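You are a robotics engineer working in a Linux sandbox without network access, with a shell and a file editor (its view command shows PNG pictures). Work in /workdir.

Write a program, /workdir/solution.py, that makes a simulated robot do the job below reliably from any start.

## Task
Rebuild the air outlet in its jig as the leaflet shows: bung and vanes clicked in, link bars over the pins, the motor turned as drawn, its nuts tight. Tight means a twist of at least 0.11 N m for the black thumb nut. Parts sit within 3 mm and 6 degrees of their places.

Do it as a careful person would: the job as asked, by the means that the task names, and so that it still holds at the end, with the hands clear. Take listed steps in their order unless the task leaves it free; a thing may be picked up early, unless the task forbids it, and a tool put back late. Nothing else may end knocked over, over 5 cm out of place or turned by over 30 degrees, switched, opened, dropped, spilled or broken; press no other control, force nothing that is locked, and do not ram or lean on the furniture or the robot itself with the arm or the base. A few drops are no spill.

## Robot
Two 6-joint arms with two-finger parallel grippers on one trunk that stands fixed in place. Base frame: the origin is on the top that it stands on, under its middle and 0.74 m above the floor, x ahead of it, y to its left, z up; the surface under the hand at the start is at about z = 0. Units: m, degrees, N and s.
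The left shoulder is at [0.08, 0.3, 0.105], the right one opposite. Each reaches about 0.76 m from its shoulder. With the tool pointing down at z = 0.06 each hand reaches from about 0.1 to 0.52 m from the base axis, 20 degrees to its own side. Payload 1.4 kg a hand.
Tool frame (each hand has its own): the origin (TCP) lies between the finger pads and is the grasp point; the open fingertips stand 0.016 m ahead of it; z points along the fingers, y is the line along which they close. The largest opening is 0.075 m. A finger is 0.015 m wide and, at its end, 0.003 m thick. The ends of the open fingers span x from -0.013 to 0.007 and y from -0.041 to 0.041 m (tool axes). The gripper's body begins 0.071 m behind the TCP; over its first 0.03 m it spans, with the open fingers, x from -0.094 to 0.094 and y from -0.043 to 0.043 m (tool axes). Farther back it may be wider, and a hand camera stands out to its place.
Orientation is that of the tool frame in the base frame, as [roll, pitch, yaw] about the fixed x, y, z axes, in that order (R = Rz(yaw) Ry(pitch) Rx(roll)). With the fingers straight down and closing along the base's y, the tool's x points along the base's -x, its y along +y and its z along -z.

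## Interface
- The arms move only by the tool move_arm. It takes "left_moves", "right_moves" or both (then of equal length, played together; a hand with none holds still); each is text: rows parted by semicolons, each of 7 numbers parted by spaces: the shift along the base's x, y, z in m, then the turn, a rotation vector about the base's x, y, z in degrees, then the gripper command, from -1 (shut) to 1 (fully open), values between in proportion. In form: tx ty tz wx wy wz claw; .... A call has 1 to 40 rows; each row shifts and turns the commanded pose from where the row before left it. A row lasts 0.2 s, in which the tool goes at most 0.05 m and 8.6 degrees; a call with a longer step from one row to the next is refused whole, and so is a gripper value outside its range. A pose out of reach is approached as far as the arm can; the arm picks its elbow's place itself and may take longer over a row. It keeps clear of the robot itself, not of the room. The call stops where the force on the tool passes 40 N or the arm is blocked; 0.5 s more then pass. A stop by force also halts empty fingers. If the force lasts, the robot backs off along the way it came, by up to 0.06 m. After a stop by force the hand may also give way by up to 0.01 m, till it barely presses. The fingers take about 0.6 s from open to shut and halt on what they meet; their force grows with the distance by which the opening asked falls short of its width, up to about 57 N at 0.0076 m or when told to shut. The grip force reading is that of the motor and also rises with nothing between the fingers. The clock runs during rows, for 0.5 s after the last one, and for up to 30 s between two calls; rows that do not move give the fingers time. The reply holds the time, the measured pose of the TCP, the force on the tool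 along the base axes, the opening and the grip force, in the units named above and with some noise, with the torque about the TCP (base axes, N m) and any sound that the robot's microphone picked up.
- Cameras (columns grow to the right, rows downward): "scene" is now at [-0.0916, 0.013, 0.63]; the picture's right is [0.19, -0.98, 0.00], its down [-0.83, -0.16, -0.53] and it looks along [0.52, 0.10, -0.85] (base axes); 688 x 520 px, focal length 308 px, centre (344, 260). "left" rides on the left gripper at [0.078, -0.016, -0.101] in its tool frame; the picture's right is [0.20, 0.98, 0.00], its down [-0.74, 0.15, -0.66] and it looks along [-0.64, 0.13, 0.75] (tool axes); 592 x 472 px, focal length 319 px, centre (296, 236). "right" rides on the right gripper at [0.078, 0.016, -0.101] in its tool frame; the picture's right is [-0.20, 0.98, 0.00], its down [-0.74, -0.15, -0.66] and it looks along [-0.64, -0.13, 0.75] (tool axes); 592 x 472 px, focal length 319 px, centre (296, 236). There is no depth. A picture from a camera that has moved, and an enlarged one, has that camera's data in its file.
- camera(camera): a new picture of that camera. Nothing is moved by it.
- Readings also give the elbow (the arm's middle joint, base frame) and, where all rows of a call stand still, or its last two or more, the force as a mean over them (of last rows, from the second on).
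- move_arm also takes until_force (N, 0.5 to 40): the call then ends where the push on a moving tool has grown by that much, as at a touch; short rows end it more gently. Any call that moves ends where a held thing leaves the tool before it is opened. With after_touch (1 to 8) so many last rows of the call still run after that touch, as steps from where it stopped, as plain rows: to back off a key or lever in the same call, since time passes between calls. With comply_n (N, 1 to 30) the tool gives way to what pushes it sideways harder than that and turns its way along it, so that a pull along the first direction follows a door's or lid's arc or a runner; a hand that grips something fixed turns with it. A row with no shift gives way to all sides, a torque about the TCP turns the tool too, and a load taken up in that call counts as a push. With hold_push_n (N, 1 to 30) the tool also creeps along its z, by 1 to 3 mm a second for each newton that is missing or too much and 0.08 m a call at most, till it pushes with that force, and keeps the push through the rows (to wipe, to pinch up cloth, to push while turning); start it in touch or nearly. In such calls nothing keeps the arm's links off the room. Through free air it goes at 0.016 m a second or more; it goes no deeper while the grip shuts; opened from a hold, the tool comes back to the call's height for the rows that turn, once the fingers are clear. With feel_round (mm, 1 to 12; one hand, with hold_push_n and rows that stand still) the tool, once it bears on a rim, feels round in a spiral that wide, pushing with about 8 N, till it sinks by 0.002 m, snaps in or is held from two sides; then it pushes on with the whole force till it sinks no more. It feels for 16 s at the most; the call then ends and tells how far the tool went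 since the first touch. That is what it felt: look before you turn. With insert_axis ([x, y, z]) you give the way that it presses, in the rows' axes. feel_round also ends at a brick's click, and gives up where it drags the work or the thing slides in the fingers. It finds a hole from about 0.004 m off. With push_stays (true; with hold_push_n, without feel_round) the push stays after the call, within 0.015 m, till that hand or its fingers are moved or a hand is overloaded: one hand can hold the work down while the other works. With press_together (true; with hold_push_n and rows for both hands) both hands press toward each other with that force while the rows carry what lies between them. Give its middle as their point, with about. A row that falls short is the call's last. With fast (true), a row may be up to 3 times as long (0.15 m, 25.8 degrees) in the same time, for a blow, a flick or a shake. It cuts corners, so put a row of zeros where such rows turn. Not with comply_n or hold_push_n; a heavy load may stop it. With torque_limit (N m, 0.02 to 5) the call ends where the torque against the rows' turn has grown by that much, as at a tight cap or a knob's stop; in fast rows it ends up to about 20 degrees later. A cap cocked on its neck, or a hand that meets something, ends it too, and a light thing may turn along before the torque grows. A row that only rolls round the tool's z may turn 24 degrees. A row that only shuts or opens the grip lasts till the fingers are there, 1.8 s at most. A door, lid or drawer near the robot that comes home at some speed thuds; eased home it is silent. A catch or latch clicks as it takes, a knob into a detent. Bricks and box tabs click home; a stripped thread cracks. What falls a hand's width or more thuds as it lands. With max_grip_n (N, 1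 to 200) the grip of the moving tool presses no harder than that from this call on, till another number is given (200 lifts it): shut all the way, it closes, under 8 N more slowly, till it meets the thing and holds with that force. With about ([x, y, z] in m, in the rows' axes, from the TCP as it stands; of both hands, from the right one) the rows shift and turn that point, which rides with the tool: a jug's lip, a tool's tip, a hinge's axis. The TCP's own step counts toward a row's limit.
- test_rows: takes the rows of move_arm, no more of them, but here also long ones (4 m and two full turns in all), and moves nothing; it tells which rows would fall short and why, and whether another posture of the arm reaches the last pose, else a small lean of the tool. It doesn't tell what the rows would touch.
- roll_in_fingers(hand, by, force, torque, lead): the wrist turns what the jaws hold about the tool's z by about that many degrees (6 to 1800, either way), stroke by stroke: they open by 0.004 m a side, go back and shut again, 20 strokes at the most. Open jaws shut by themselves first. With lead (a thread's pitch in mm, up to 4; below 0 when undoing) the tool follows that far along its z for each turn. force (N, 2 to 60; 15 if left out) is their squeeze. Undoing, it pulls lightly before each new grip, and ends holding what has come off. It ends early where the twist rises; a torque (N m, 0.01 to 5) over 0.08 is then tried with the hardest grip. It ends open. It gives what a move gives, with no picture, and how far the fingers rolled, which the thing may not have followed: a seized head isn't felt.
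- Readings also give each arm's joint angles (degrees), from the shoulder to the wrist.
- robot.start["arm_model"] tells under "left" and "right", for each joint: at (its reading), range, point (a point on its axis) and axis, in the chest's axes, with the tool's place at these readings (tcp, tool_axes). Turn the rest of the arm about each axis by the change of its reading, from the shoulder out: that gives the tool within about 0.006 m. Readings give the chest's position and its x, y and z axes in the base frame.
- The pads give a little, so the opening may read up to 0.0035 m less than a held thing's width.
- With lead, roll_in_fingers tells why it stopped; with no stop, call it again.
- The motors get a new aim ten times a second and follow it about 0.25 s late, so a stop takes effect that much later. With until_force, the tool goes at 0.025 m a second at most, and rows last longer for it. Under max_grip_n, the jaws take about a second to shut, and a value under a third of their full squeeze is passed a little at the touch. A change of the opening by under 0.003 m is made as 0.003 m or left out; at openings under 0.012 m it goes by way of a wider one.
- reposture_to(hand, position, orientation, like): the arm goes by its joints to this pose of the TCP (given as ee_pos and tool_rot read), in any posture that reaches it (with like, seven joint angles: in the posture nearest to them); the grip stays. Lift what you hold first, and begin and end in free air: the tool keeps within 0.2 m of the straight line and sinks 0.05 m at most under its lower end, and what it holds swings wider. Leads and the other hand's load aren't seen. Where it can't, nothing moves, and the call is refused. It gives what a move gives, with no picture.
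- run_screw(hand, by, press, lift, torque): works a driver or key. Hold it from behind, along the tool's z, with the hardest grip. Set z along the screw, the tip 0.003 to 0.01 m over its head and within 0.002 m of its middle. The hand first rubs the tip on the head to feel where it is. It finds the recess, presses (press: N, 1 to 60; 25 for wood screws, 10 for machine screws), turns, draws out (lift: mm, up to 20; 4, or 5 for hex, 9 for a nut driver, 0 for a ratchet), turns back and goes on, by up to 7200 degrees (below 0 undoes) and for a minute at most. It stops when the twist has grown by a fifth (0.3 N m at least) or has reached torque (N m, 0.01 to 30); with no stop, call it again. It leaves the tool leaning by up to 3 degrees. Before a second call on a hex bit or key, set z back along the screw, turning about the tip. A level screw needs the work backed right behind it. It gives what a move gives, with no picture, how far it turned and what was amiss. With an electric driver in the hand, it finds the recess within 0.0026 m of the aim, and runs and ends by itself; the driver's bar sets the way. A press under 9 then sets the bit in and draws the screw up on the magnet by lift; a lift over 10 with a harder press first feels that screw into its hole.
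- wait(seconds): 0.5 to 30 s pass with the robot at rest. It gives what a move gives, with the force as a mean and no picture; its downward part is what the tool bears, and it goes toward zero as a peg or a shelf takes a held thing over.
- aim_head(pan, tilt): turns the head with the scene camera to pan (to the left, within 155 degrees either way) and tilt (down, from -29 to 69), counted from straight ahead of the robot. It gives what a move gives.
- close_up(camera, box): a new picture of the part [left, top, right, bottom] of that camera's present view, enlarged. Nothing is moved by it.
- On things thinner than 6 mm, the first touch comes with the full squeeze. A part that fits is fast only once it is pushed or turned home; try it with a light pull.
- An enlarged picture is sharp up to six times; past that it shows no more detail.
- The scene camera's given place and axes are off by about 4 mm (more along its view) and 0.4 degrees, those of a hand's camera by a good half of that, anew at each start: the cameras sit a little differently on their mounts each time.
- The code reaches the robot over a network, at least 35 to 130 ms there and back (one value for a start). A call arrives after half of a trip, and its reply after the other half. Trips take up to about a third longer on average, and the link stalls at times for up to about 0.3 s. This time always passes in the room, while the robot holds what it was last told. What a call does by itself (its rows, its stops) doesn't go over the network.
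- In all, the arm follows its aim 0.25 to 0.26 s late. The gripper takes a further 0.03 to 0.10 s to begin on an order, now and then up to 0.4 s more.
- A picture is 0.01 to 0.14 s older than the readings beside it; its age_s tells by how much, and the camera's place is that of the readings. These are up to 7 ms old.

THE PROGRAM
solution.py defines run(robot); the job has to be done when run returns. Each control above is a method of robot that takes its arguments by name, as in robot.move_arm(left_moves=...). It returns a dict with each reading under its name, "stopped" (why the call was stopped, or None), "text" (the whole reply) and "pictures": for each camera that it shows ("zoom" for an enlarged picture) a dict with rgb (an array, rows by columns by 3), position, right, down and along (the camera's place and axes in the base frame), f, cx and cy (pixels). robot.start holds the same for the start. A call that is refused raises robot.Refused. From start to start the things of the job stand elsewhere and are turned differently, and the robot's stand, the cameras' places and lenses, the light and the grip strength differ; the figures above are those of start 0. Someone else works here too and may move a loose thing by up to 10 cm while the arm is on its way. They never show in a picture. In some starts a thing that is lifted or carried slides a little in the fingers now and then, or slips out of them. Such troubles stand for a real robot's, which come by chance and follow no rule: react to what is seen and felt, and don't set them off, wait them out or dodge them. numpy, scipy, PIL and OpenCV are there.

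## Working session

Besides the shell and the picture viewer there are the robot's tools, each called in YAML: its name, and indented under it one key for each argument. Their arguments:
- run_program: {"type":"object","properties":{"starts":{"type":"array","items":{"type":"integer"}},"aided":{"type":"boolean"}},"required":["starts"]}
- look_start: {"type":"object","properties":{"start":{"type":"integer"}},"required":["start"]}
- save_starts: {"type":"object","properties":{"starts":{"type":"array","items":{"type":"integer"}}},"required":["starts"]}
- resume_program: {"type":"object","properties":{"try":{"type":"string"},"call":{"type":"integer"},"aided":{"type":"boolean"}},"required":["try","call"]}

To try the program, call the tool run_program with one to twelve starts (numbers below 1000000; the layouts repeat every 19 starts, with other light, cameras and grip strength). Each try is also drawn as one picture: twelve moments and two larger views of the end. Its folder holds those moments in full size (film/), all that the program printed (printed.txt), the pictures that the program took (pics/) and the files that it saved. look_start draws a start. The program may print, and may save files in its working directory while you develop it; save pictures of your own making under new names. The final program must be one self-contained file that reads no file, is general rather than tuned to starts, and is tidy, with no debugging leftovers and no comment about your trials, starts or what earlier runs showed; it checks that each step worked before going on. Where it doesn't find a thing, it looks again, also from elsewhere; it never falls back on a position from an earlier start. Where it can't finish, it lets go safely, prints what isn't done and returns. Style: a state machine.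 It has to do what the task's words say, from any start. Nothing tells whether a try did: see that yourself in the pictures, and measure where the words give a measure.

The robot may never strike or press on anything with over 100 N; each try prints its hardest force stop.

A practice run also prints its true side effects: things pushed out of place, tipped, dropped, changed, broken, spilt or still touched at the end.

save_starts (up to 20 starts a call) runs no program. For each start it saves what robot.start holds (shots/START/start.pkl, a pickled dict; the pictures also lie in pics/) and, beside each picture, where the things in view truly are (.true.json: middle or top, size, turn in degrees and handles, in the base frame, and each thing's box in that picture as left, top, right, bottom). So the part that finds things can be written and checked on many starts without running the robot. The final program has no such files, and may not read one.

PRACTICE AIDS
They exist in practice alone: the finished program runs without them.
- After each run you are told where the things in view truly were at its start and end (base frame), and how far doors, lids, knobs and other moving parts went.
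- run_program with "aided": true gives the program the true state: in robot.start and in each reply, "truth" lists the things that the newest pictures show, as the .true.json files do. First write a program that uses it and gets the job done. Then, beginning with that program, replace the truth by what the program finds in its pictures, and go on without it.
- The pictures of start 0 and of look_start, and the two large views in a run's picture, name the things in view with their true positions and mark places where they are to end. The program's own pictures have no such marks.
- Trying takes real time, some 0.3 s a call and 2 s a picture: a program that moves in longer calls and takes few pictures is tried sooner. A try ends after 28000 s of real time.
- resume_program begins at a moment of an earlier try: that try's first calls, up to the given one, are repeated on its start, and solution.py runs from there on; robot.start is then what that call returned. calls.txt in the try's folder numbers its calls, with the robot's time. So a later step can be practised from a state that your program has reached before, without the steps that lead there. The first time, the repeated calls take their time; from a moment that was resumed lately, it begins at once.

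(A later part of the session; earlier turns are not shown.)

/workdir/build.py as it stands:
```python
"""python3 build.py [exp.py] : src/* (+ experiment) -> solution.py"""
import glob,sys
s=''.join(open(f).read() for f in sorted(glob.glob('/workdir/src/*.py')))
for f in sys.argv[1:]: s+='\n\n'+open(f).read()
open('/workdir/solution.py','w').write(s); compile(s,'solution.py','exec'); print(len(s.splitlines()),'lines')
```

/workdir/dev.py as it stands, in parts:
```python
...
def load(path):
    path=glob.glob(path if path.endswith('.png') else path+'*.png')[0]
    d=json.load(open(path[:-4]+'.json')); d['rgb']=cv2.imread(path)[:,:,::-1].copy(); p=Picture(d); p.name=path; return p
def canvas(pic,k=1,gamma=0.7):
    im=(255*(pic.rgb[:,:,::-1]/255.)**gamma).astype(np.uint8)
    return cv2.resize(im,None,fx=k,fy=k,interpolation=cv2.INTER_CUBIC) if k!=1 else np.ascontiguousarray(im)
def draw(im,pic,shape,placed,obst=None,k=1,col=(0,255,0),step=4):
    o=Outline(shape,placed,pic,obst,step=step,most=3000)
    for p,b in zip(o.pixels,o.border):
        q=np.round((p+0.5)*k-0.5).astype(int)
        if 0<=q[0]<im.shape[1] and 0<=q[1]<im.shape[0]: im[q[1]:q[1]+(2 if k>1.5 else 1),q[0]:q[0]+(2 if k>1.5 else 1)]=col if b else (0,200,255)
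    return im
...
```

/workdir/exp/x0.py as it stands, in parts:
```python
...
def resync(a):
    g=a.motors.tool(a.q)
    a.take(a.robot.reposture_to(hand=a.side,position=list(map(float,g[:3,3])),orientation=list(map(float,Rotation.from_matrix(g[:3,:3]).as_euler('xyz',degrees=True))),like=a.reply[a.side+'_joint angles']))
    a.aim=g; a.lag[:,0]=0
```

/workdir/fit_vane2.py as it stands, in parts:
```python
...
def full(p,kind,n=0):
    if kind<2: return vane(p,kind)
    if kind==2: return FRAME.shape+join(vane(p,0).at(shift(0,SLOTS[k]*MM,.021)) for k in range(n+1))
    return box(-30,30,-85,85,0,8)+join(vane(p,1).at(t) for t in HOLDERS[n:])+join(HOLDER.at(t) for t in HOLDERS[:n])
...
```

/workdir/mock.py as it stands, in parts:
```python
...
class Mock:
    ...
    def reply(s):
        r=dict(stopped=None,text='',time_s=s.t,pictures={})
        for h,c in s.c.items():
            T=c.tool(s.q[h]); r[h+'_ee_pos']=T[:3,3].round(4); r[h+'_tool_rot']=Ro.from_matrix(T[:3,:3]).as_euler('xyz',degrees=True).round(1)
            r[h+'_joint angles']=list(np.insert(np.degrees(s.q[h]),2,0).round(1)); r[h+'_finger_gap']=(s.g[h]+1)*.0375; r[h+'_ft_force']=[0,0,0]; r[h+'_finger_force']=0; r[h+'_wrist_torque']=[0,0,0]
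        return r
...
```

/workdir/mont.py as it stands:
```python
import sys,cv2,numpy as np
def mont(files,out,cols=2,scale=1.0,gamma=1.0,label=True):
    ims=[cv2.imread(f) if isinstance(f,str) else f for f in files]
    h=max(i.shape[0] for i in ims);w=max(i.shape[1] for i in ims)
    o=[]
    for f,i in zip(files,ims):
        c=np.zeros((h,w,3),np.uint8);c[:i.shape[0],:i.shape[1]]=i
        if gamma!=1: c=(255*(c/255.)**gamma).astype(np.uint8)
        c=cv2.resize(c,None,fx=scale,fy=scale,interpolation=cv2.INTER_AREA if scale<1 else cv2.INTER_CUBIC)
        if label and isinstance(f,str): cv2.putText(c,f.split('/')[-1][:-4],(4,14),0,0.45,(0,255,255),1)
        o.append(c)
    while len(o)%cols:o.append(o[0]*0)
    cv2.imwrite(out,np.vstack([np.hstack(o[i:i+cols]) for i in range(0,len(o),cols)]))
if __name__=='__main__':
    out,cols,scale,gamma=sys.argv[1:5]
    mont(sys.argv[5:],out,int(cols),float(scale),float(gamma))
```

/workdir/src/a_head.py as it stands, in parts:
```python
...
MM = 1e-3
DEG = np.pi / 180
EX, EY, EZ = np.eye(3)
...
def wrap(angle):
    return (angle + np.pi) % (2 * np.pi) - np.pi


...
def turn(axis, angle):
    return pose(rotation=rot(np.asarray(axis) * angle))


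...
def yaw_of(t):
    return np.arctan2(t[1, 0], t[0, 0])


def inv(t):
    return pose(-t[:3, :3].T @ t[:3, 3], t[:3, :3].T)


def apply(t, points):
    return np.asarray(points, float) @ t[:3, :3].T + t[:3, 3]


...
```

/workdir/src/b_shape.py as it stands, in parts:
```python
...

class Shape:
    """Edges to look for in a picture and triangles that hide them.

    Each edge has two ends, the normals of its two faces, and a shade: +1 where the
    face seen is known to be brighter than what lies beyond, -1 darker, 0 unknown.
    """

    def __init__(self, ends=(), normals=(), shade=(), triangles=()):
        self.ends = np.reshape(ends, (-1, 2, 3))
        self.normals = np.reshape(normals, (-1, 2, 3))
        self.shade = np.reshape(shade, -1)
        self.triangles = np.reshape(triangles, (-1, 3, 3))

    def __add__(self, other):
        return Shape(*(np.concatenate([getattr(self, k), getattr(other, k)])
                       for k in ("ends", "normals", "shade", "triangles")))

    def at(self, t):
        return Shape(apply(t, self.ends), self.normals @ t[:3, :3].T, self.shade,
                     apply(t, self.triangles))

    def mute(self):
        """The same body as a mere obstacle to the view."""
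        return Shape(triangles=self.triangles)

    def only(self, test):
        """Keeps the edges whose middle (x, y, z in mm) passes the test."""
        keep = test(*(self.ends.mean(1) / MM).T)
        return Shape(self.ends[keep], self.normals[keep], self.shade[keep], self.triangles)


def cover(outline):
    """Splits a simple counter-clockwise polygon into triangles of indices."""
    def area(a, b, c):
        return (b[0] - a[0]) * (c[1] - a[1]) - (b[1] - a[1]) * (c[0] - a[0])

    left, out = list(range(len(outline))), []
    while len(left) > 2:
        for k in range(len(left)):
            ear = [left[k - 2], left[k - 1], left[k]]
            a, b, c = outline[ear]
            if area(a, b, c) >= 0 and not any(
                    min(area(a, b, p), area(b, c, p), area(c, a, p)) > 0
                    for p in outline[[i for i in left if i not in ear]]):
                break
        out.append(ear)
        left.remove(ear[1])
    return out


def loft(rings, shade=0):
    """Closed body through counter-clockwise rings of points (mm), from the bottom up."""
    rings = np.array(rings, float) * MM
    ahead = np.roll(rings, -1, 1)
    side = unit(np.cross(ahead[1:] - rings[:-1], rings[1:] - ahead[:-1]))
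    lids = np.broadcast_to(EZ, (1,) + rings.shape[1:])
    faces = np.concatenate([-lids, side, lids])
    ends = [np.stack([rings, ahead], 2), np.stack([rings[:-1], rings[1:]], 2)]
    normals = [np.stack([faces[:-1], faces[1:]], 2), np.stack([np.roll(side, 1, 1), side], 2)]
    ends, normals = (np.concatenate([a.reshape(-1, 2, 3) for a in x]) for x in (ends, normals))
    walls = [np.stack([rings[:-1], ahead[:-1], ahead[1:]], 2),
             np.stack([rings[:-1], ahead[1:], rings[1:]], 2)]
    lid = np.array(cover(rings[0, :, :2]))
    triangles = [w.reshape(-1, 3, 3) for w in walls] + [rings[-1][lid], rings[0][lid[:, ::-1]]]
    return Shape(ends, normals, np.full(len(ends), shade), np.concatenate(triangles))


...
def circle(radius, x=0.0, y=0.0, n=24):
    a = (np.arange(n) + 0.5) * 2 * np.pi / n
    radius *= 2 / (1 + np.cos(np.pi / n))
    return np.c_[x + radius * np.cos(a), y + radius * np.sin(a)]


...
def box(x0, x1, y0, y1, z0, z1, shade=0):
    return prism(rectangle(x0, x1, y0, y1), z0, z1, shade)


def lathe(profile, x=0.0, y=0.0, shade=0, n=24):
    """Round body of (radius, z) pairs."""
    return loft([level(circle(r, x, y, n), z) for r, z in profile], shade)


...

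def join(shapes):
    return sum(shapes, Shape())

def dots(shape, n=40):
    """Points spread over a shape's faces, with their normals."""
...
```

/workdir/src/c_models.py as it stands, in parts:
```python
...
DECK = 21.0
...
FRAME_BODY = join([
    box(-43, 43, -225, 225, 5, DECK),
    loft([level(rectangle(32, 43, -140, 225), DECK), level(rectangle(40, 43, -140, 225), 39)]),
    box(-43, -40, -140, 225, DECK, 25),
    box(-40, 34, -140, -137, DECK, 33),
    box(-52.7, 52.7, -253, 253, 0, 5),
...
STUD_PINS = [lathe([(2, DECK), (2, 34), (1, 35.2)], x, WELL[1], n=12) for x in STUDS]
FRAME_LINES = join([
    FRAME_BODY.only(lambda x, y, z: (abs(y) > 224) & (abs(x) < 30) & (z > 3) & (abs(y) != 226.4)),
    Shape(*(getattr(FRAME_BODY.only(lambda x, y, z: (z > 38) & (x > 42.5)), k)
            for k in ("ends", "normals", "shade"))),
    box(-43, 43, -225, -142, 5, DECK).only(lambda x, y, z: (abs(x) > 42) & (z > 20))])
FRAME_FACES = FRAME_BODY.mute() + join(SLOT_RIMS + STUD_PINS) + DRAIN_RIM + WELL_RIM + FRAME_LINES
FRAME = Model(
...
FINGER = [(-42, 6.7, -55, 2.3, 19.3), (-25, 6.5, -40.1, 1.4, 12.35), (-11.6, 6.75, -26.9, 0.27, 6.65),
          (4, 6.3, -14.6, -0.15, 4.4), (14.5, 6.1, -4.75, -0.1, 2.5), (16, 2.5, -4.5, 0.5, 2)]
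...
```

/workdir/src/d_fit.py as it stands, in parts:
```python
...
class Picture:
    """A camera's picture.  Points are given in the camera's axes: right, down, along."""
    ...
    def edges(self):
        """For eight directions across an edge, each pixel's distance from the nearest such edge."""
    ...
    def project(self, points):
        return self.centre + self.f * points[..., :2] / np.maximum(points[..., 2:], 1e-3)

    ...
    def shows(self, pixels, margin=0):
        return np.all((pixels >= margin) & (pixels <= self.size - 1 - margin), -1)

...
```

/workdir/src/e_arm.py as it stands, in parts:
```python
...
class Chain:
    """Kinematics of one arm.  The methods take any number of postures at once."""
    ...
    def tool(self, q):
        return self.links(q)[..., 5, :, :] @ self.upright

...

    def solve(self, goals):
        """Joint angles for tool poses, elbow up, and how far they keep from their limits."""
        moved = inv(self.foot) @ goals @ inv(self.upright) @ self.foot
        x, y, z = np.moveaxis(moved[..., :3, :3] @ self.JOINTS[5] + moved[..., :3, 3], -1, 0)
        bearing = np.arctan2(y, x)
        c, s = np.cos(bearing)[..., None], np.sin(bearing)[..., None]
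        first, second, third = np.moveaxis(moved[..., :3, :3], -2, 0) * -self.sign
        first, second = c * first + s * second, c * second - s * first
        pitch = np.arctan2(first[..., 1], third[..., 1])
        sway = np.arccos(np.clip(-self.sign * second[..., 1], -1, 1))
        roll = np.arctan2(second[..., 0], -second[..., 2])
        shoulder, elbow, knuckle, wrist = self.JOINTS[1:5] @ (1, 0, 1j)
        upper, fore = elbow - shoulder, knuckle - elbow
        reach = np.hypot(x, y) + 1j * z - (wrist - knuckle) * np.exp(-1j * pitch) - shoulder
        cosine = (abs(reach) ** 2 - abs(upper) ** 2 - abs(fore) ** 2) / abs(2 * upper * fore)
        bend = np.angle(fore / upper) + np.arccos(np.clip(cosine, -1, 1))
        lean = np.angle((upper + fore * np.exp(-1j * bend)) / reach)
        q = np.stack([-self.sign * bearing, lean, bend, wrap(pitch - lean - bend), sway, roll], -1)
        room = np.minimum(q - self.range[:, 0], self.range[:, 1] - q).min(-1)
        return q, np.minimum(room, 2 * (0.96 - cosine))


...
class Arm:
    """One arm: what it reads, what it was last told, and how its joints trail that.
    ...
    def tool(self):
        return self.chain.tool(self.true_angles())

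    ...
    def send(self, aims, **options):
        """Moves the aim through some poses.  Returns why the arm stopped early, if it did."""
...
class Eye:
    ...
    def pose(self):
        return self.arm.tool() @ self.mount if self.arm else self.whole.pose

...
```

View /workdir/tmp/m.png

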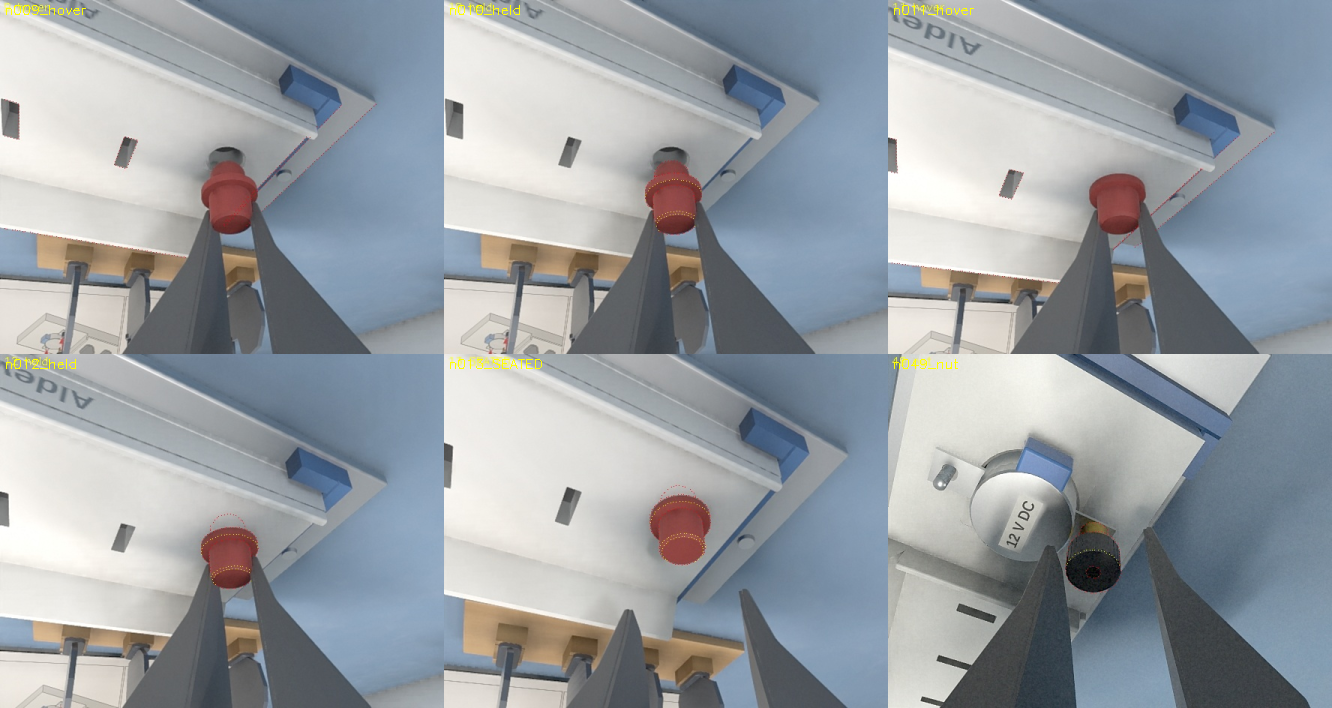

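```bash
cd /workdir
tail -22 runs/017_start19/calls.txt | tr '\n' ';'
cat > exp/e6.py <<'E'
def run(robot):
    a=Arm(robot,'right'); a.claw=-1; w0=yaw_of(a.tool())
    def tell(tag): print(tag,'w%.1f'%(wrap(yaw_of(a.tool())-w0)/DEG),'lag%.1f'%(wrap(yaw_of(a.aim)-yaw_of(a.tool()))/DEG),a.force,a.reply['right_wrist_torque'],a.gap,a.reply['right_finger_force'],a.reply['stopped'],a.reply.get('heard'))
    resync(a)
    for g in (15,25,35,45,200):
        a.send([a.aim]*2,max_grip_n=g); tell('grip %d'%g)
        for i in range(5):
            a.send([a.aim@turn(EZ,2*DEG)]+[a.aim@turn(EZ,2*DEG)]*2); tell('    more')
E
python3 build.py exp/x0.py exp/e6.py
```

```text
135 316.2 s close_up;136 318.2 s move_arm;137 322.8 s move_arm;138 326.7 s move_arm;139 327.9 s move_arm;140 334.3 s move_arm;141 334.4 s close_up;142 336.6 s move_arm;143 341.7 s move_arm;144 342.4 s move_arm;145 343.2 s move_arm;146 344.0 s move_arm;147 344.9 s move_arm;148 345.6 s move_arm;149 346.4 s move_arm;150 347.2 s move_arm;151 347.9 s move_arm;152 349.3 s move_arm;153 350.5 s move_arm;154 354.3 s move_arm;155 354.3 s close_up;156 356.5 s move_arm;985 lines
```

resume_program:
  try: "017_start19"
  call: 152

```text
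start 19: the program ran to its end; ended at 384 s after 31 calls; force stops 0; side effects: w outlet nut0 is still touched; picture: runs/018_start19/film.png
truly, at the start (base frame, m): link bar middle [0.384, 0.477, 0.021], turned -112.0 degrees; link bar middle [0.43, 0.459, 0.021], turned -112.0 degrees; swing motor middle [0.371, -0.34, 0.019], turned -14.0 degrees; air vane middle [0.475, 0.282, 0.042], turned -95.0 degrees; air vane middle [0.471, 0.242, 0.042], turned -95.0 degrees; air vane middle [0.467, 0.202, 0.042], turned -95.0 degrees; air vane middle [0.464, 0.162, 0.042], turned -95.0 degrees; air vane middle [0.434, -0.113, 0.042], turned -96.0 degrees; air vane middle [0.43, -0.153, 0.042], turned -96.0 degrees; air vane middle [0.426, -0.193, 0.042], turned -96.0 degrees; air vane middle [0.422, -0.233, 0.042], turned -96.0 degrees; black thumb nut middle [0.236, -0.189, 0.009], turned -10.0 degrees; black thumb nut middle [0.506, -0.105, 0.009], turned 124.0 degrees; drain bung middle [0.521, -0.312, 0.013], turned 178.0 degrees; motor board middle [0.402, -0.36, 0.01], turned -90.0 degrees; vane board middle [0.473, 0.222, 0.01], turned -95.0 degrees
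truly, at the end (base frame, m): link bar middle [0.384, 0.477, 0.021], turned -112.0 degrees; link bar middle [0.43, 0.459, 0.021], turned -112.0 degrees; swing motor middle [0.317, -0.125, 0.021], turned -90.0 degrees; air vane middle [0.475, 0.282, 0.042], turned -95.0 degrees; air vane middle [0.471, 0.242, 0.042], turned -95.0 degrees; air vane middle [0.467, 0.202, 0.042], turned -95.0 degrees; air vane middle [0.464, 0.162, 0.042], turned -95.0 degrees; air vane middle [0.43, -0.153, 0.042], turned -96.0 degrees; black thumb nut middle [0.291, -0.123, 0.034], turned -140.0 degrees; drain bung middle [0.521, -0.312, 0.013], turned 178.0 degrees; vane board middle [0.432, -0.173, 0.01], turned -96.0 degrees; outlet frame middle [0.318, 0.055, 0.022], turned -90.0 degrees; link board middle [0.407, 0.468, 0.009], turned -112.0 degrees; vane board middle [0.473, 0.222, 0.01], turned -95.0 degrees; motor board middle [0.402, -0.36, 0.01], turned -90.0 degrees; leaflet middle [0.66, -0.021, 0.133], turned -84.0 degrees
grip 15 w-0.0 lag0.0 [-0.14 -0.12  0.34] [0.04, -0.01, -0.01] 0.017 17.3 None None
    more w-0.2 lag-1.8 [ 0.47 -0.57 -0.08] [0.03, 0.03, 0.1] 0.017 17.2 None None
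    more w-1.5 lag-2.4 [1.48 0.1  0.22] [0.07, 0.08, 0.2] 0.017 17.9 None None
    more w-3.5 lag-2.5 [ 0.72 -0.61  0.13] [0.03, 0.07, 0.14] 0.017 17.5 None None
    more w-5.4 lag-2.5 [ 0.   -0.69 -0.05] [0.07, 0.03, 0.13] 0.017 17.5 None None
    more w-7.6 lag-2.4 [0.76 0.74 0.61] [0.0, -0.03, 0.12] 0.017 16.6 None None
grip 25 w-7.8 lag-2.2 [1.   1.19 0.94] [-0.01, 0.03, 0.11] 0.0168 22.3 None None
    more w-9.7 lag-2.3 [0.36 0.77 1.24] [0.07, -0.02, 0.14] 0.0168 22.2 None None
    more w-11.7 lag-2.3 [1.38 0.73 1.91] [0.03, -0.02, 0.15] 0.0168 21.6 None None
    more w-13.5 lag-2.5 [0.58 0.85 1.88] [0.07, -0.02, 0.17] 0.0168 21.5 None None
    more w-15.2 lag-2.7 [0.36 0.15 0.8 ] [0.05, -0.05, 0.16] 0.0168 21.3 None None
    more w-17.3 lag-2.6 [1.19 0.59 0.49] [0.07, -0.05, 0.2] 0.0168 21.6 None None
grip 35 w-17.6 lag-2.4 [1.19 0.58 1.08] [0.05, -0.01, 0.18] 0.0166 32.9 None None
    more w-18.7 lag-3.3 [2.04 0.46 1.43] [0.14, -0.03, 0.27] 0.0166 33.6 None None
    more w-20.8 lag-3.2 [1.9  0.13 1.33] [0.13, 0.06, 0.29] 0.0166 32.8 None None
    more w-22.5 lag-3.4 [ 3.02 -0.05  1.79] [0.21, 0.05, 0.28] 0.0166 32.9 None None
    more w-24.6 lag-3.4 [1.92 0.27 1.15] [0.17, -0.03, 0.22] 0.0166 34.0 None None
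    more w-26.4 lag-3.6 [3.11 0.43 2.18] [0.25, -0.02, 0.26] 0.0166 33.7 None None
grip 45 w-26.9 lag-3.1 [3.58 0.38 2.26] [0.4, 0.13, 0.24] 0.0166 52.5 None None
    more w-28.2 lag-3.8 [2.95 0.93 2.38] [0.2, 0.01, 0.29] 0.0166 52.9 None None
    more w-30.3 lag-3.6 [3.62 1.5  3.06] [0.0, 0.08, 0.34] 0.0166 52.4 None None
    more w-32.1 lag-3.9 [3.34 1.07 2.75] [0.1, 0.06, 0.32] 0.0166 53.3 None None
    more w-34.1 lag-3.9 [3.47 1.29 2.64] [0.06, 0.05, 0.33] 0.0166 53.0 None None
    more w-36.0 lag-4.0 [3.   1.14 2.21] [0.3, -0.02, 0.35] 0.0166 52.9 None None
grip 200 w-36.6 lag-3.3 [2.89 0.67 2.26] [0.32, 0.02, 0.25] 0.0166 52.8 None None
    more w-38.0 lag-4.0 [4.33 1.58 2.66] [-0.03, 0.14, 0.34] 0.0166 52.8 None None
    more w-40.1 lag-3.9 [5.18 1.61 2.78] [0.0, 0.24, 0.39] 0.0166 52.8 None None
    more w-41.8 lag-4.2 [2.84 1.26 2.6 ] [0.3, -0.04, 0.38] 0.0166 52.9 None None
    more w-43.6 lag-4.3 [3.01 1.32 2.31] [0.08, -0.03, 0.38] 0.0166 52.8 None None
    more w-45.4 lag-4.5 [2.9  0.98 1.74] [0.3, -0.12, 0.39] 0.0166 52.3 None None
```

```bash
cd /workdir; cat > exp/e6.py <<'E'
def run(robot):
    a=Arm(robot,'right'); a.claw=-1; w0=yaw_of(a.tool())
    def tell(tag): print(tag,'w%.1f'%(wrap(yaw_of(a.tool())-w0)/DEG),'lag%.1f'%(wrap(yaw_of(a.aim)-yaw_of(a.tool()))/DEG),a.reply['right_wrist_torque'][2],a.reply['right_finger_force'],a.reply.get('heard'))
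    resync(a); a.send([a.aim]*2,max_grip_n=200)
    for i in range(18):
        a.send([a.aim@turn(EZ,5*DEG)]*3); tell('')
E
python3 build.py exp/x0.py exp/e6.py
```

```text
983 lines
```

resume_program:
  try: "017_start19"
  call: 152

```text
start 19: the program ran to its end; ended at 372 s after 20 calls; force stops 0; side effects: w outlet nut0 is still touched; picture: runs/019_start19/film.png
truly, at the start (base frame, m): link bar middle [0.384, 0.477, 0.021], turned -112.0 degrees; link bar middle [0.43, 0.459, 0.021], turned -112.0 degrees; swing motor middle [0.371, -0.34, 0.019], turned -14.0 degrees; air vane middle [0.475, 0.282, 0.042], turned -95.0 degrees; air vane middle [0.471, 0.242, 0.042], turned -95.0 degrees; air vane middle [0.467, 0.202, 0.042], turned -95.0 degrees; air vane middle [0.464, 0.162, 0.042], turned -95.0 degrees; air vane middle [0.434, -0.113, 0.042], turned -96.0 degrees; air vane middle [0.43, -0.153, 0.042], turned -96.0 degrees; air vane middle [0.426, -0.193, 0.042], turned -96.0 degrees; air vane middle [0.422, -0.233, 0.042], turned -96.0 degrees; black thumb nut middle [0.236, -0.189, 0.009], turned -10.0 degrees; black thumb nut middle [0.506, -0.105, 0.009], turned 124.0 degrees; drain bung middle [0.521, -0.312, 0.013], turned 178.0 degrees; motor board middle [0.402, -0.36, 0.01], turned -90.0 degrees; vane board middle [0.473, 0.222, 0.01], turned -95.0 degrees
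truly, at the end (base frame, m): link bar middle [0.384, 0.477, 0.021], turned -112.0 degrees; link bar middle [0.43, 0.459, 0.021], turned -112.0 degrees; swing motor middle [0.317, -0.125, 0.021], turned -90.0 degrees; air vane middle [0.475, 0.282, 0.042], turned -95.0 degrees; air vane middle [0.471, 0.242, 0.042], turned -95.0 degrees; air vane middle [0.467, 0.202, 0.042], turned -95.0 degrees; air vane middle [0.464, 0.162, 0.042], turned -95.0 degrees; air vane middle [0.434, -0.113, 0.042], turned -96.0 degrees; air vane middle [0.43, -0.153, 0.042], turned -96.0 degrees; air vane middle [0.426, -0.193, 0.042], turned -96.0 degrees; black thumb nut middle [0.291, -0.123, 0.034], turned -161.0 degrees; black thumb nut middle [0.506, -0.105, 0.009], turned 124.0 degrees; drain bung middle [0.521, -0.312, 0.013], turned 178.0 degrees; vane board middle [0.432, -0.173, 0.01], turned -96.0 degrees; outlet frame middle [0.318, 0.055, 0.022], turned -90.0 degrees; link board middle [0.407, 0.468, 0.009], turned -112.0 degrees
 w-1.8 lag-3.2 0.23 56.8 None
 w-6.4 lag-3.6 0.33 57.5 None
 w-11.3 lag-3.7 0.33 57.0 None
 w-16.0 lag-4.0 0.37 57.1 None
 w-20.7 lag-4.2 0.37 57.1 None
 w-26.1 lag-3.8 0.31 57.3 None
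 w-31.6 lag-3.3 0.29 57.0 None
 w-35.9 lag-4.1 0.36 56.6 None
 w-40.7 lag-4.2 0.36 56.6 None
 w-45.0 lag-5.0 0.41 57.0 None
 w-50.4 lag-4.6 0.41 56.4 None
 w-55.1 lag-4.8 0.51 57.6 None
 w-59.6 lag-5.4 0.5 57.4 None
 w-65.0 lag-5.0 0.54 57.7 None
 w-69.8 lag-5.1 0.55 56.8 None
 w-75.8 lag-4.2 0.46 57.5 None
 w-80.9 lag-4.1 0.38 57.6 None
 w-86.0 lag-3.9 0.32 56.9 None
```

```bash
cd /workdir
python3 mont.py tmp/m.png 5 0.5 0.7 $(for n in $(seq 0 18); do ls shots/$n/pics/*scene.png; done); python3 - <<'E'
import pickle,numpy as np
np.set_printoptions(precision=2,suppress=True)
for n in range(19):
    s=pickle.load(open('/workdir/shots/%d/start.pkl'%n,'rb')); p=s['pictures']['scene']
    print(n,np.array(p['position']),np.array(p['along']),int(p['f']),p['rgb'].shape[:2],s.get('head pan, tilt'),np.array(s['left_ee_pos']),np.array(s['right_ee_pos']),int(s['pictures']['left']['f']),s['pictures']['left']['rgb'].shape[:2])
E
```

```text
0 [-0.09  0.01  0.63] [ 0.52  0.1  -0.85] 308 (520, 688) [10.7, 57.9] [0.4  0.29 0.12] [ 0.4  -0.29  0.12] 319 (472, 592)
1 [ 0.04 -0.07  1.14] [ 0.23  0.12 -0.97] 621 (520, 688) None [0.4  0.29 0.12] [ 0.25 -0.48  0.12] 319 (472, 592)
2 [-0.09  0.    0.63] [ 0.51  0.02 -0.86] 288 (520, 688) [2.4, 59.3] [0.4  0.29 0.11] [ 0.4  -0.29  0.12] 319 (472, 592)
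3 [-0.12  0.23  1.44] [ 0.27 -0.1  -0.96] 714 (520, 688) None [0.4  0.29 0.12] [ 0.4  -0.29  0.12] 319 (472, 592)
4 [-0.09 -0.03  0.64] [ 0.6  -0.22 -0.77] 337 (520, 688) [-20.5, 50.4] [0.4  0.29 0.12] [ 0.4  -0.29  0.12] 319 (472, 592)
5 [-0.1   0.01  0.62] [ 0.39  0.07 -0.92] 297 (520, 688) [9.9, 66.8] [0.4  0.29 0.12] [ 0.4  -0.29  0.12] 319 (472, 592)
6 [ 0.06 -0.29  1.07] [ 0.2   0.24 -0.95] 541 (520, 688) None [0.4  0.29 0.11] [ 0.4  -0.29  0.12] 319 (472, 592)
7 [ 0.01 -0.12  1.09] [ 0.21  0.13 -0.97] 570 (520, 688) None [0.4  0.29 0.12] [ 0.4  -0.29  0.12] 319 (472, 592)
8 [0.02 0.24 1.06] [ 0.21 -0.14 -0.97] 467 (520, 688) None [0.4  0.29 0.11] [ 0.4  -0.29  0.12] 319 (472, 592)
9 [-0.44 -0.5   0.54] [ 0.76  0.49 -0.42] 549 (520, 688) None [0.4  0.29 0.12] [ 0.4  -0.29  0.12] 319 (472, 592)
10 [-0.09 -0.07  1.45] [ 0.22  0.16 -0.96] 714 (520, 688) None [0.4  0.29 0.12] [ 0.4  -0.29  0.12] 319 (472, 592)
11 [-0.04 -0.18  1.15] [ 0.25  0.13 -0.96] 563 (520, 688) None [0.4  0.29 0.12] [ 0.4  -0.29  0.12] 319 (472, 592)
12 [-0.36  0.42  0.67] [ 0.74 -0.43 -0.52] 714 (520, 688) None [0.4  0.29 0.11] [ 0.4  -0.29  0.12] 319 (472, 592)
13 [-0.26  0.4   0.82] [ 0.59 -0.4  -0.7 ] 714 (520, 688) None [0.4  0.29 0.11] [ 0.42 -0.29  0.13] 319 (472, 592)
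14 [-0.08 -0.01  0.64] [ 0.64 -0.07 -0.77] 285 (520, 688) [-6.0, 50.2] [0.4  0.29 0.11] [ 0.4  -0.29  0.12] 319 (472, 592)
15 [-0.08  0.04  1.47] [ 0.23 -0.02 -0.97] 714 (520, 688) None [0.4  0.29 0.12] [ 0.4  -0.29  0.12] 319 (472, 592)
16 [ 0.01 -0.15  1.11] [ 0.28  0.17 -0.95] 589 (520, 688) None [0.4  0.29 0.12] [ 0.4  -0.29  0.12] 319 (472, 592)
17 [-0.01  0.15  1.1 ] [ 0.23 -0.04 -0.97] 583 (520, 688) None [0.4  0.29 0.12] [ 0.4  -0.29  0.12] 319 (472, 592)
18 [ 0.05 -0.07  1.12] [ 0.17  0.12 -0.98] 610 (520, 688) None [0.4  0.29 0.11] [ 0.4  -0.29  0.12] 319 (472, 592)
```

View /workdir/tmp/m.png

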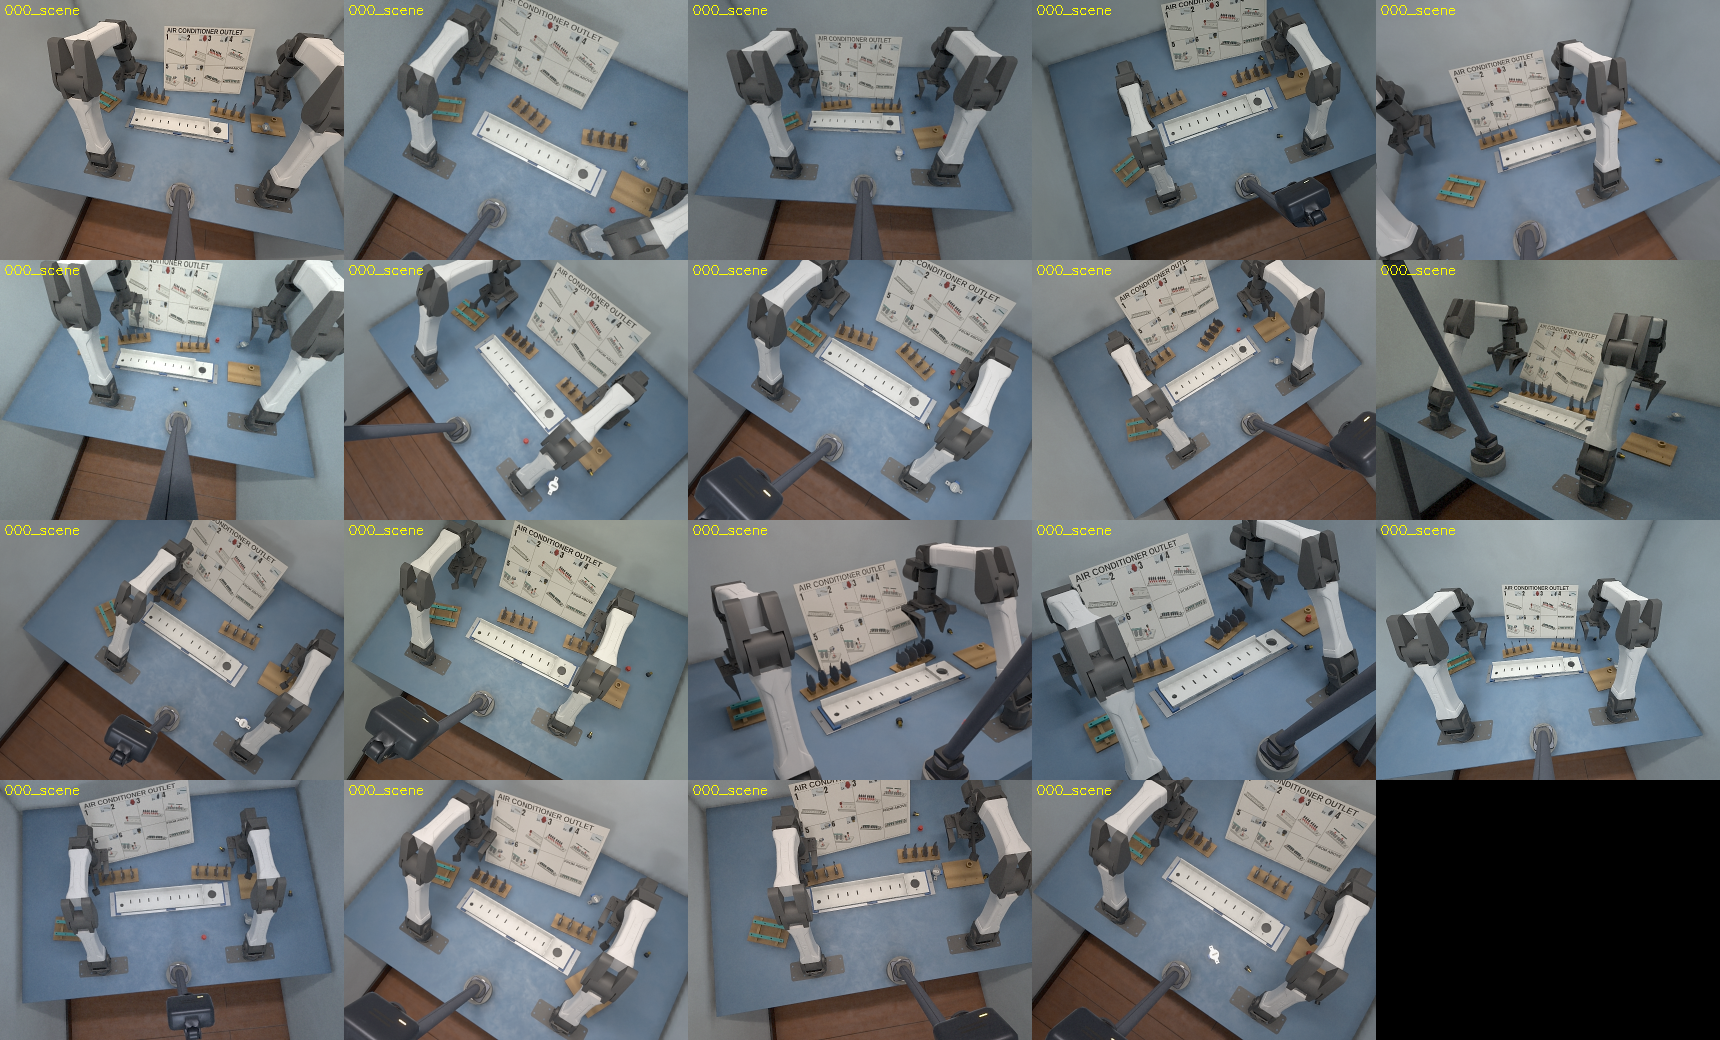

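```bash
cd /workdir; cat > tmp/walls.py <<'E'
from dev import *
ims=[]
for n in (0,3,8,7,11,15):
    p=load('shots/%d/pics/000_scene.png'%n); im=canvas(p,1,.6)
    for z,col in((-.74,(0,255,255)),(0,(0,255,0))):
      for y in (-1,-.9,-.8,-.7,-.6,.6,.7,.8,.9,1):
        if z==0 and abs(y) not in(.6,.8): continue
        P=p.project(apply(inv(p.pose),[(x,y,z) for x in np.arange(-.6,.9,.05)]))
        for q in P: cv2.circle(im,tuple(int(v) for v in q),1,col,-1)
        v=P[p.shows(P,15)]
        if len(v): cv2.putText(im,str(y),tuple(int(c) for c in v[0]),0,.4,col,1)
    cv2.imwrite('tmp/w%d.png'%n,im); ims.append('tmp/w%d.png'%n)
os.system('python3 mont.py tmp/m.png 3 0.8 1 '+' '.join(ims))
E
python3 tmp/walls.py
```

```text
(no output)
```

View /workdir/tmp/m.png

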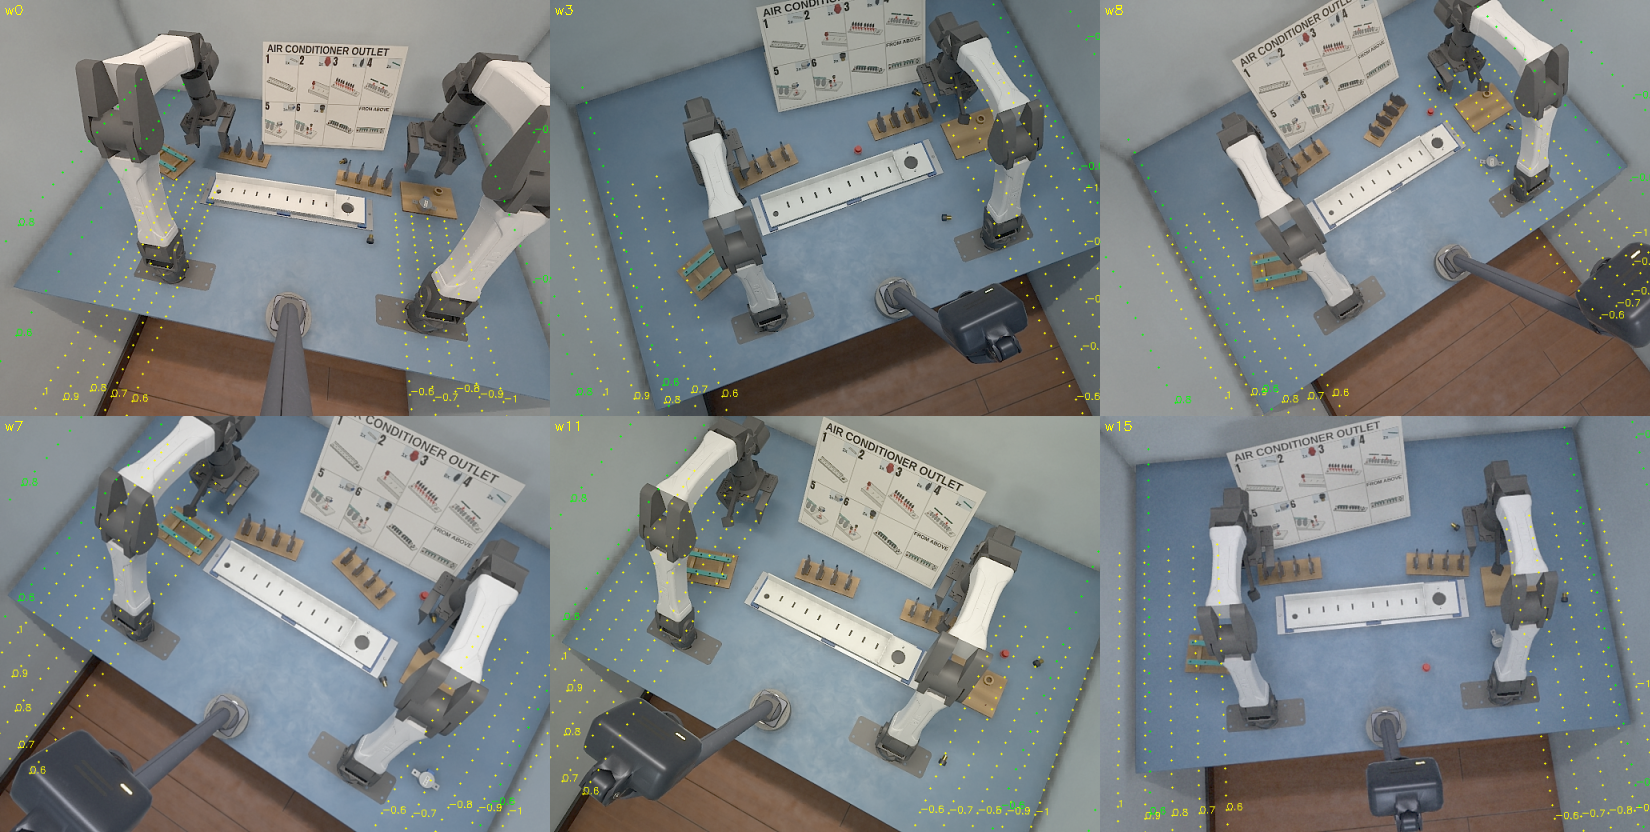

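```bash
cd /workdir
python3 - <<'E'
s=open('/workdir/src/b_shape.py').read()
a=s.index('class Shape:'); b=s.index('def cover(outline)')
s=s[:a]+'''class Shape:
    """Edges to look for in a picture, triangles that hide them, and solids to keep clear of.

    Each edge has two ends, the normals of its two faces, and a shade: +1 where the
    face seen is known to be brighter than what lies beyond, -1 darker, 0 unknown.
    Each solid is a box: its pose, then its half sizes and the radius of its upright edges.
    """

    def __init__(self, ends=(), normals=(), shade=(), triangles=(), solids=()):
        self.ends = np.reshape(ends, (-1, 2, 3))
        self.normals = np.reshape(normals, (-1, 2, 3))
        self.shade = np.reshape(shade, -1)
        self.triangles = np.reshape(triangles, (-1, 3, 3))
        self.solids = np.reshape(solids, (-1, 4, 5))

    def __add__(self, other):
        return join([self, other])

    def at(self, t):
        return Shape(apply(t, self.ends), self.normals @ t[:3, :3].T, self.shade, apply(t, self.triangles),
                     np.concatenate([t @ self.solids[..., :4], self.solids[..., 4:]], 2))

    def mute(self):
        """The same body as a mere obstacle."""
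        return Shape(triangles=self.triangles, solids=self.solids)

    def lines(self):
        return Shape(self.ends, self.normals, self.shade)

    def only(self, test):
        """Keeps the edges whose middle (x, y, z in mm) passes the test."""
        keep = test(*(self.ends.mean(1) / MM).T)
        return Shape(self.ends[keep], self.normals[keep], self.shade[keep], self.triangles, self.solids)

    def distance(self, points, radii=0.0, most=0.03):
        """How far balls keep from the solids; any distance beyond the most counts as that."""
        flat = points.reshape(-1, 3)
        radii = np.broadcast_to(radii, points.shape[:-1]).ravel()
        low, high = (flat.T + k * (radii + most) for k in (-1, 1))
        out = np.full(len(flat), most)
        for solid in self.solids:
            axes, middle, half, round_ = solid[:3, :3], solid[:3, 3], solid[:3, 4], solid[3, 4]
            near = np.flatnonzero(low[2] < middle[2] + np.abs(axes[2]) @ half)
            for k, extent in enumerate(np.abs(axes[:2]) @ half):
                near = near[(low[k, near] < middle[k] + extent) & (high[k, near] > middle[k] - extent)]
            x, y, z = (np.abs((flat[near] - middle) @ axes) - half + (round_, round_, 0)).T
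            out[near] = np.minimum(out[near], beyond(beyond(x, y) - round_, z) - radii[near])
        return out.reshape(points.shape[:-1])


def beyond(a, b):
    """Signed distance from a square corner, given those from its two sides."""
    return np.hypot(np.maximum(a, 0), np.maximum(b, 0)) + np.minimum(np.maximum(a, b), 0)


def join(shapes):
    return Shape(*(np.concatenate(part) for part in zip(*(vars(s).values() for s in [Shape(), *shapes]))))


def solid(low, high, round_=0.0):
    """A box to keep clear of, between two corners (m)."""
    return Shape(solids=np.c_[pose(np.add(low, high) / 2), np.r_[np.subtract(high, low) / 2, round_]])


'''+s[b:]
s=s.replace('def join(shapes):\n    return sum(shapes, Shape())\n\n','')
s=s.replace("def loft(rings, shade=0):","def loft(rings, shade=0, round_=0.0):")
s=s.replace("    return Shape(ends, normals, np.full(len(ends), shade), np.concatenate(triangles))","    return Shape(ends, normals, np.full(len(ends), shade), np.concatenate(triangles),\n                 solid(rings.min((0, 1)), rings.max((0, 1)), round_ * MM).solids)")
s=s.replace("for r, z in profile], shade)","for r, z in profile], shade, max(profile)[0])")
open('/workdir/src/b_shape.py','w').write(s)
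s=open('/workdir/src/c_models.py').read()
a=s.index('FRAME_LINES'); b=s.index('FRAME_FACES')
s=s[:a]+'''FRAME_LINES = join([
    FRAME_BODY.only(lambda x, y, z: (abs(y) > 224) & (abs(x) < 30) & (z > 3) & (abs(y) != 226.4)),
    FRAME_BODY.only(lambda x, y, z: (z > 38) & (x > 42.5)),
    box(-43, 43, -225, -142, 5, DECK).only(lambda x, y, z: (abs(x) > 42) & (z > 20))]).lines()
'''+s[b:]
s+='''

# Balls (x, y, z, radius) that cover the left arm's links when it stands upright, and its gripper.
LINK_BALLS = [
    [(0, 0, 35, 52), (20, 0, 105, 56)],
    [(20, 0, 165, 42), (20, 0, 220, 38), (20, 0, 275, 42), (20, 0, 325, 52), (20, 0, 369, 56)],
    [(-25, 0, 420, 56), (-40, 0, 480, 40), (-40, 0, 545, 40), (-40, 0, 614, 48)],
    [(-75, 0, 650, 38), (-90, 0, 688, 42)],
    [(-40, 0, 688, 40), (-40, -35, 688, 38)]]
GRIPPER_BALLS = [(x, y, -80, 23) for x in (-75, -43, -10) for y in (-29, 0, 29)] + [
    (-44, 0, -108, 38), (5, 0, -112, 20), (40, -8, -112, 20), (84, -16, -108, 29)]
BASE_PLATE = box(-36, 36, -100, 100, 0, 8)
MAST = lathe([(52, 0), (52, 50)], n=12) + box(-28, 28, -28, 28, 0, 650).at(turn(EY, -11 * DEG))


def finger_balls(gap):
    """Balls (m) that fill both fingers, in tool axes."""
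    table = np.array(FINGER[:-1])
    table = np.r_[[(-56, 8, -94, 2, 28)], table]
    balls = []
    for z, n in ((14.7, 3), (9.5, 3), (4, 4), (-4, 4), (-12, 4), (-25, 4), (-39, 4), (-54, 4)):
        near, far, inner, outer = (np.interp(z, table[:, 0], column) for column in table.T[1:])
        r = (outer - inner) / 2
        balls += [(x, side * (gap / MM / 2 + inner + r), z, r)
                  for x in np.linspace(near - r, far + r, n) for side in (1, -1)]
    return np.array(balls) * MM
'''
open('/workdir/src/c_models.py','w').write(s)
s=open('/workdir/src/e_arm.py').read()
s=s.replace('''    def solve(self, goals):''','''    def balls(self, q, gap, load=np.zeros((0, 4))):
        """Middles and radii of the balls that cover the arm, its gripper and a load (balls in tool axes)."""
        links = self.links(q)
        frames = [links[..., k, :, :] @ self.foot for k in range(5)] + [links[..., 5, :, :] @ self.upright]
        groups = [np.multiply(g, (MM, MM * self.sign, MM, MM)) for g in LINK_BALLS + [GRIPPER_BALLS]]
        groups[5] = np.concatenate([groups[5], finger_balls(gap), load])
        middles = [g[:, :3] @ t[..., :3, :3].swapaxes(-1, -2) + t[..., None, :3, 3] for g, t in zip(groups, frames)]
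        return np.concatenate(middles, -2), np.concatenate(groups)[:, 3]

    def solve(self, goals):''')
open('/workdir/src/e_arm.py','w').write(s)
E
cat > tmp/balls.py <<'E'
from dev import *
ims=[]
for n,bx in ((9,(60,60,660,470)),(12,(30,20,688,470)),(13,(0,0,688,470)),(2,(60,30,660,440))):
    s=pickle.load(open('shots/%d/start.pkl'%n,'rb')); p=Picture(s['pictures']['scene']); k=2; im=canvas(p,k,.55)
    for h in('left','right'):
        c=Chain(s,h); m,r=c.balls(np.radians(s[h+'_joint angles'])[c.USED],.075); m=apply(inv(p.pose),m)
        for q,rr in zip(p.project(m),r*p.f/m[:,2]): cv2.circle(im,tuple(int((v+.5)*k) for v in q),int(rr*k),(0,255,255),1)
        draw(im,p,BASE_PLATE,inv(p.pose)@c.foot,k=k)
    draw(im,p,MAST,inv(p.pose),k=k)
    cv2.imwrite('tmp/w%d.png'%n,im[:940]); ims.append('tmp/w%d.png'%n)
os.system('python3 mont.py tmp/m.png 2 0.62 1 '+' '.join(ims))
E
python3 tmp/balls.py
```

```text
(no output)
```

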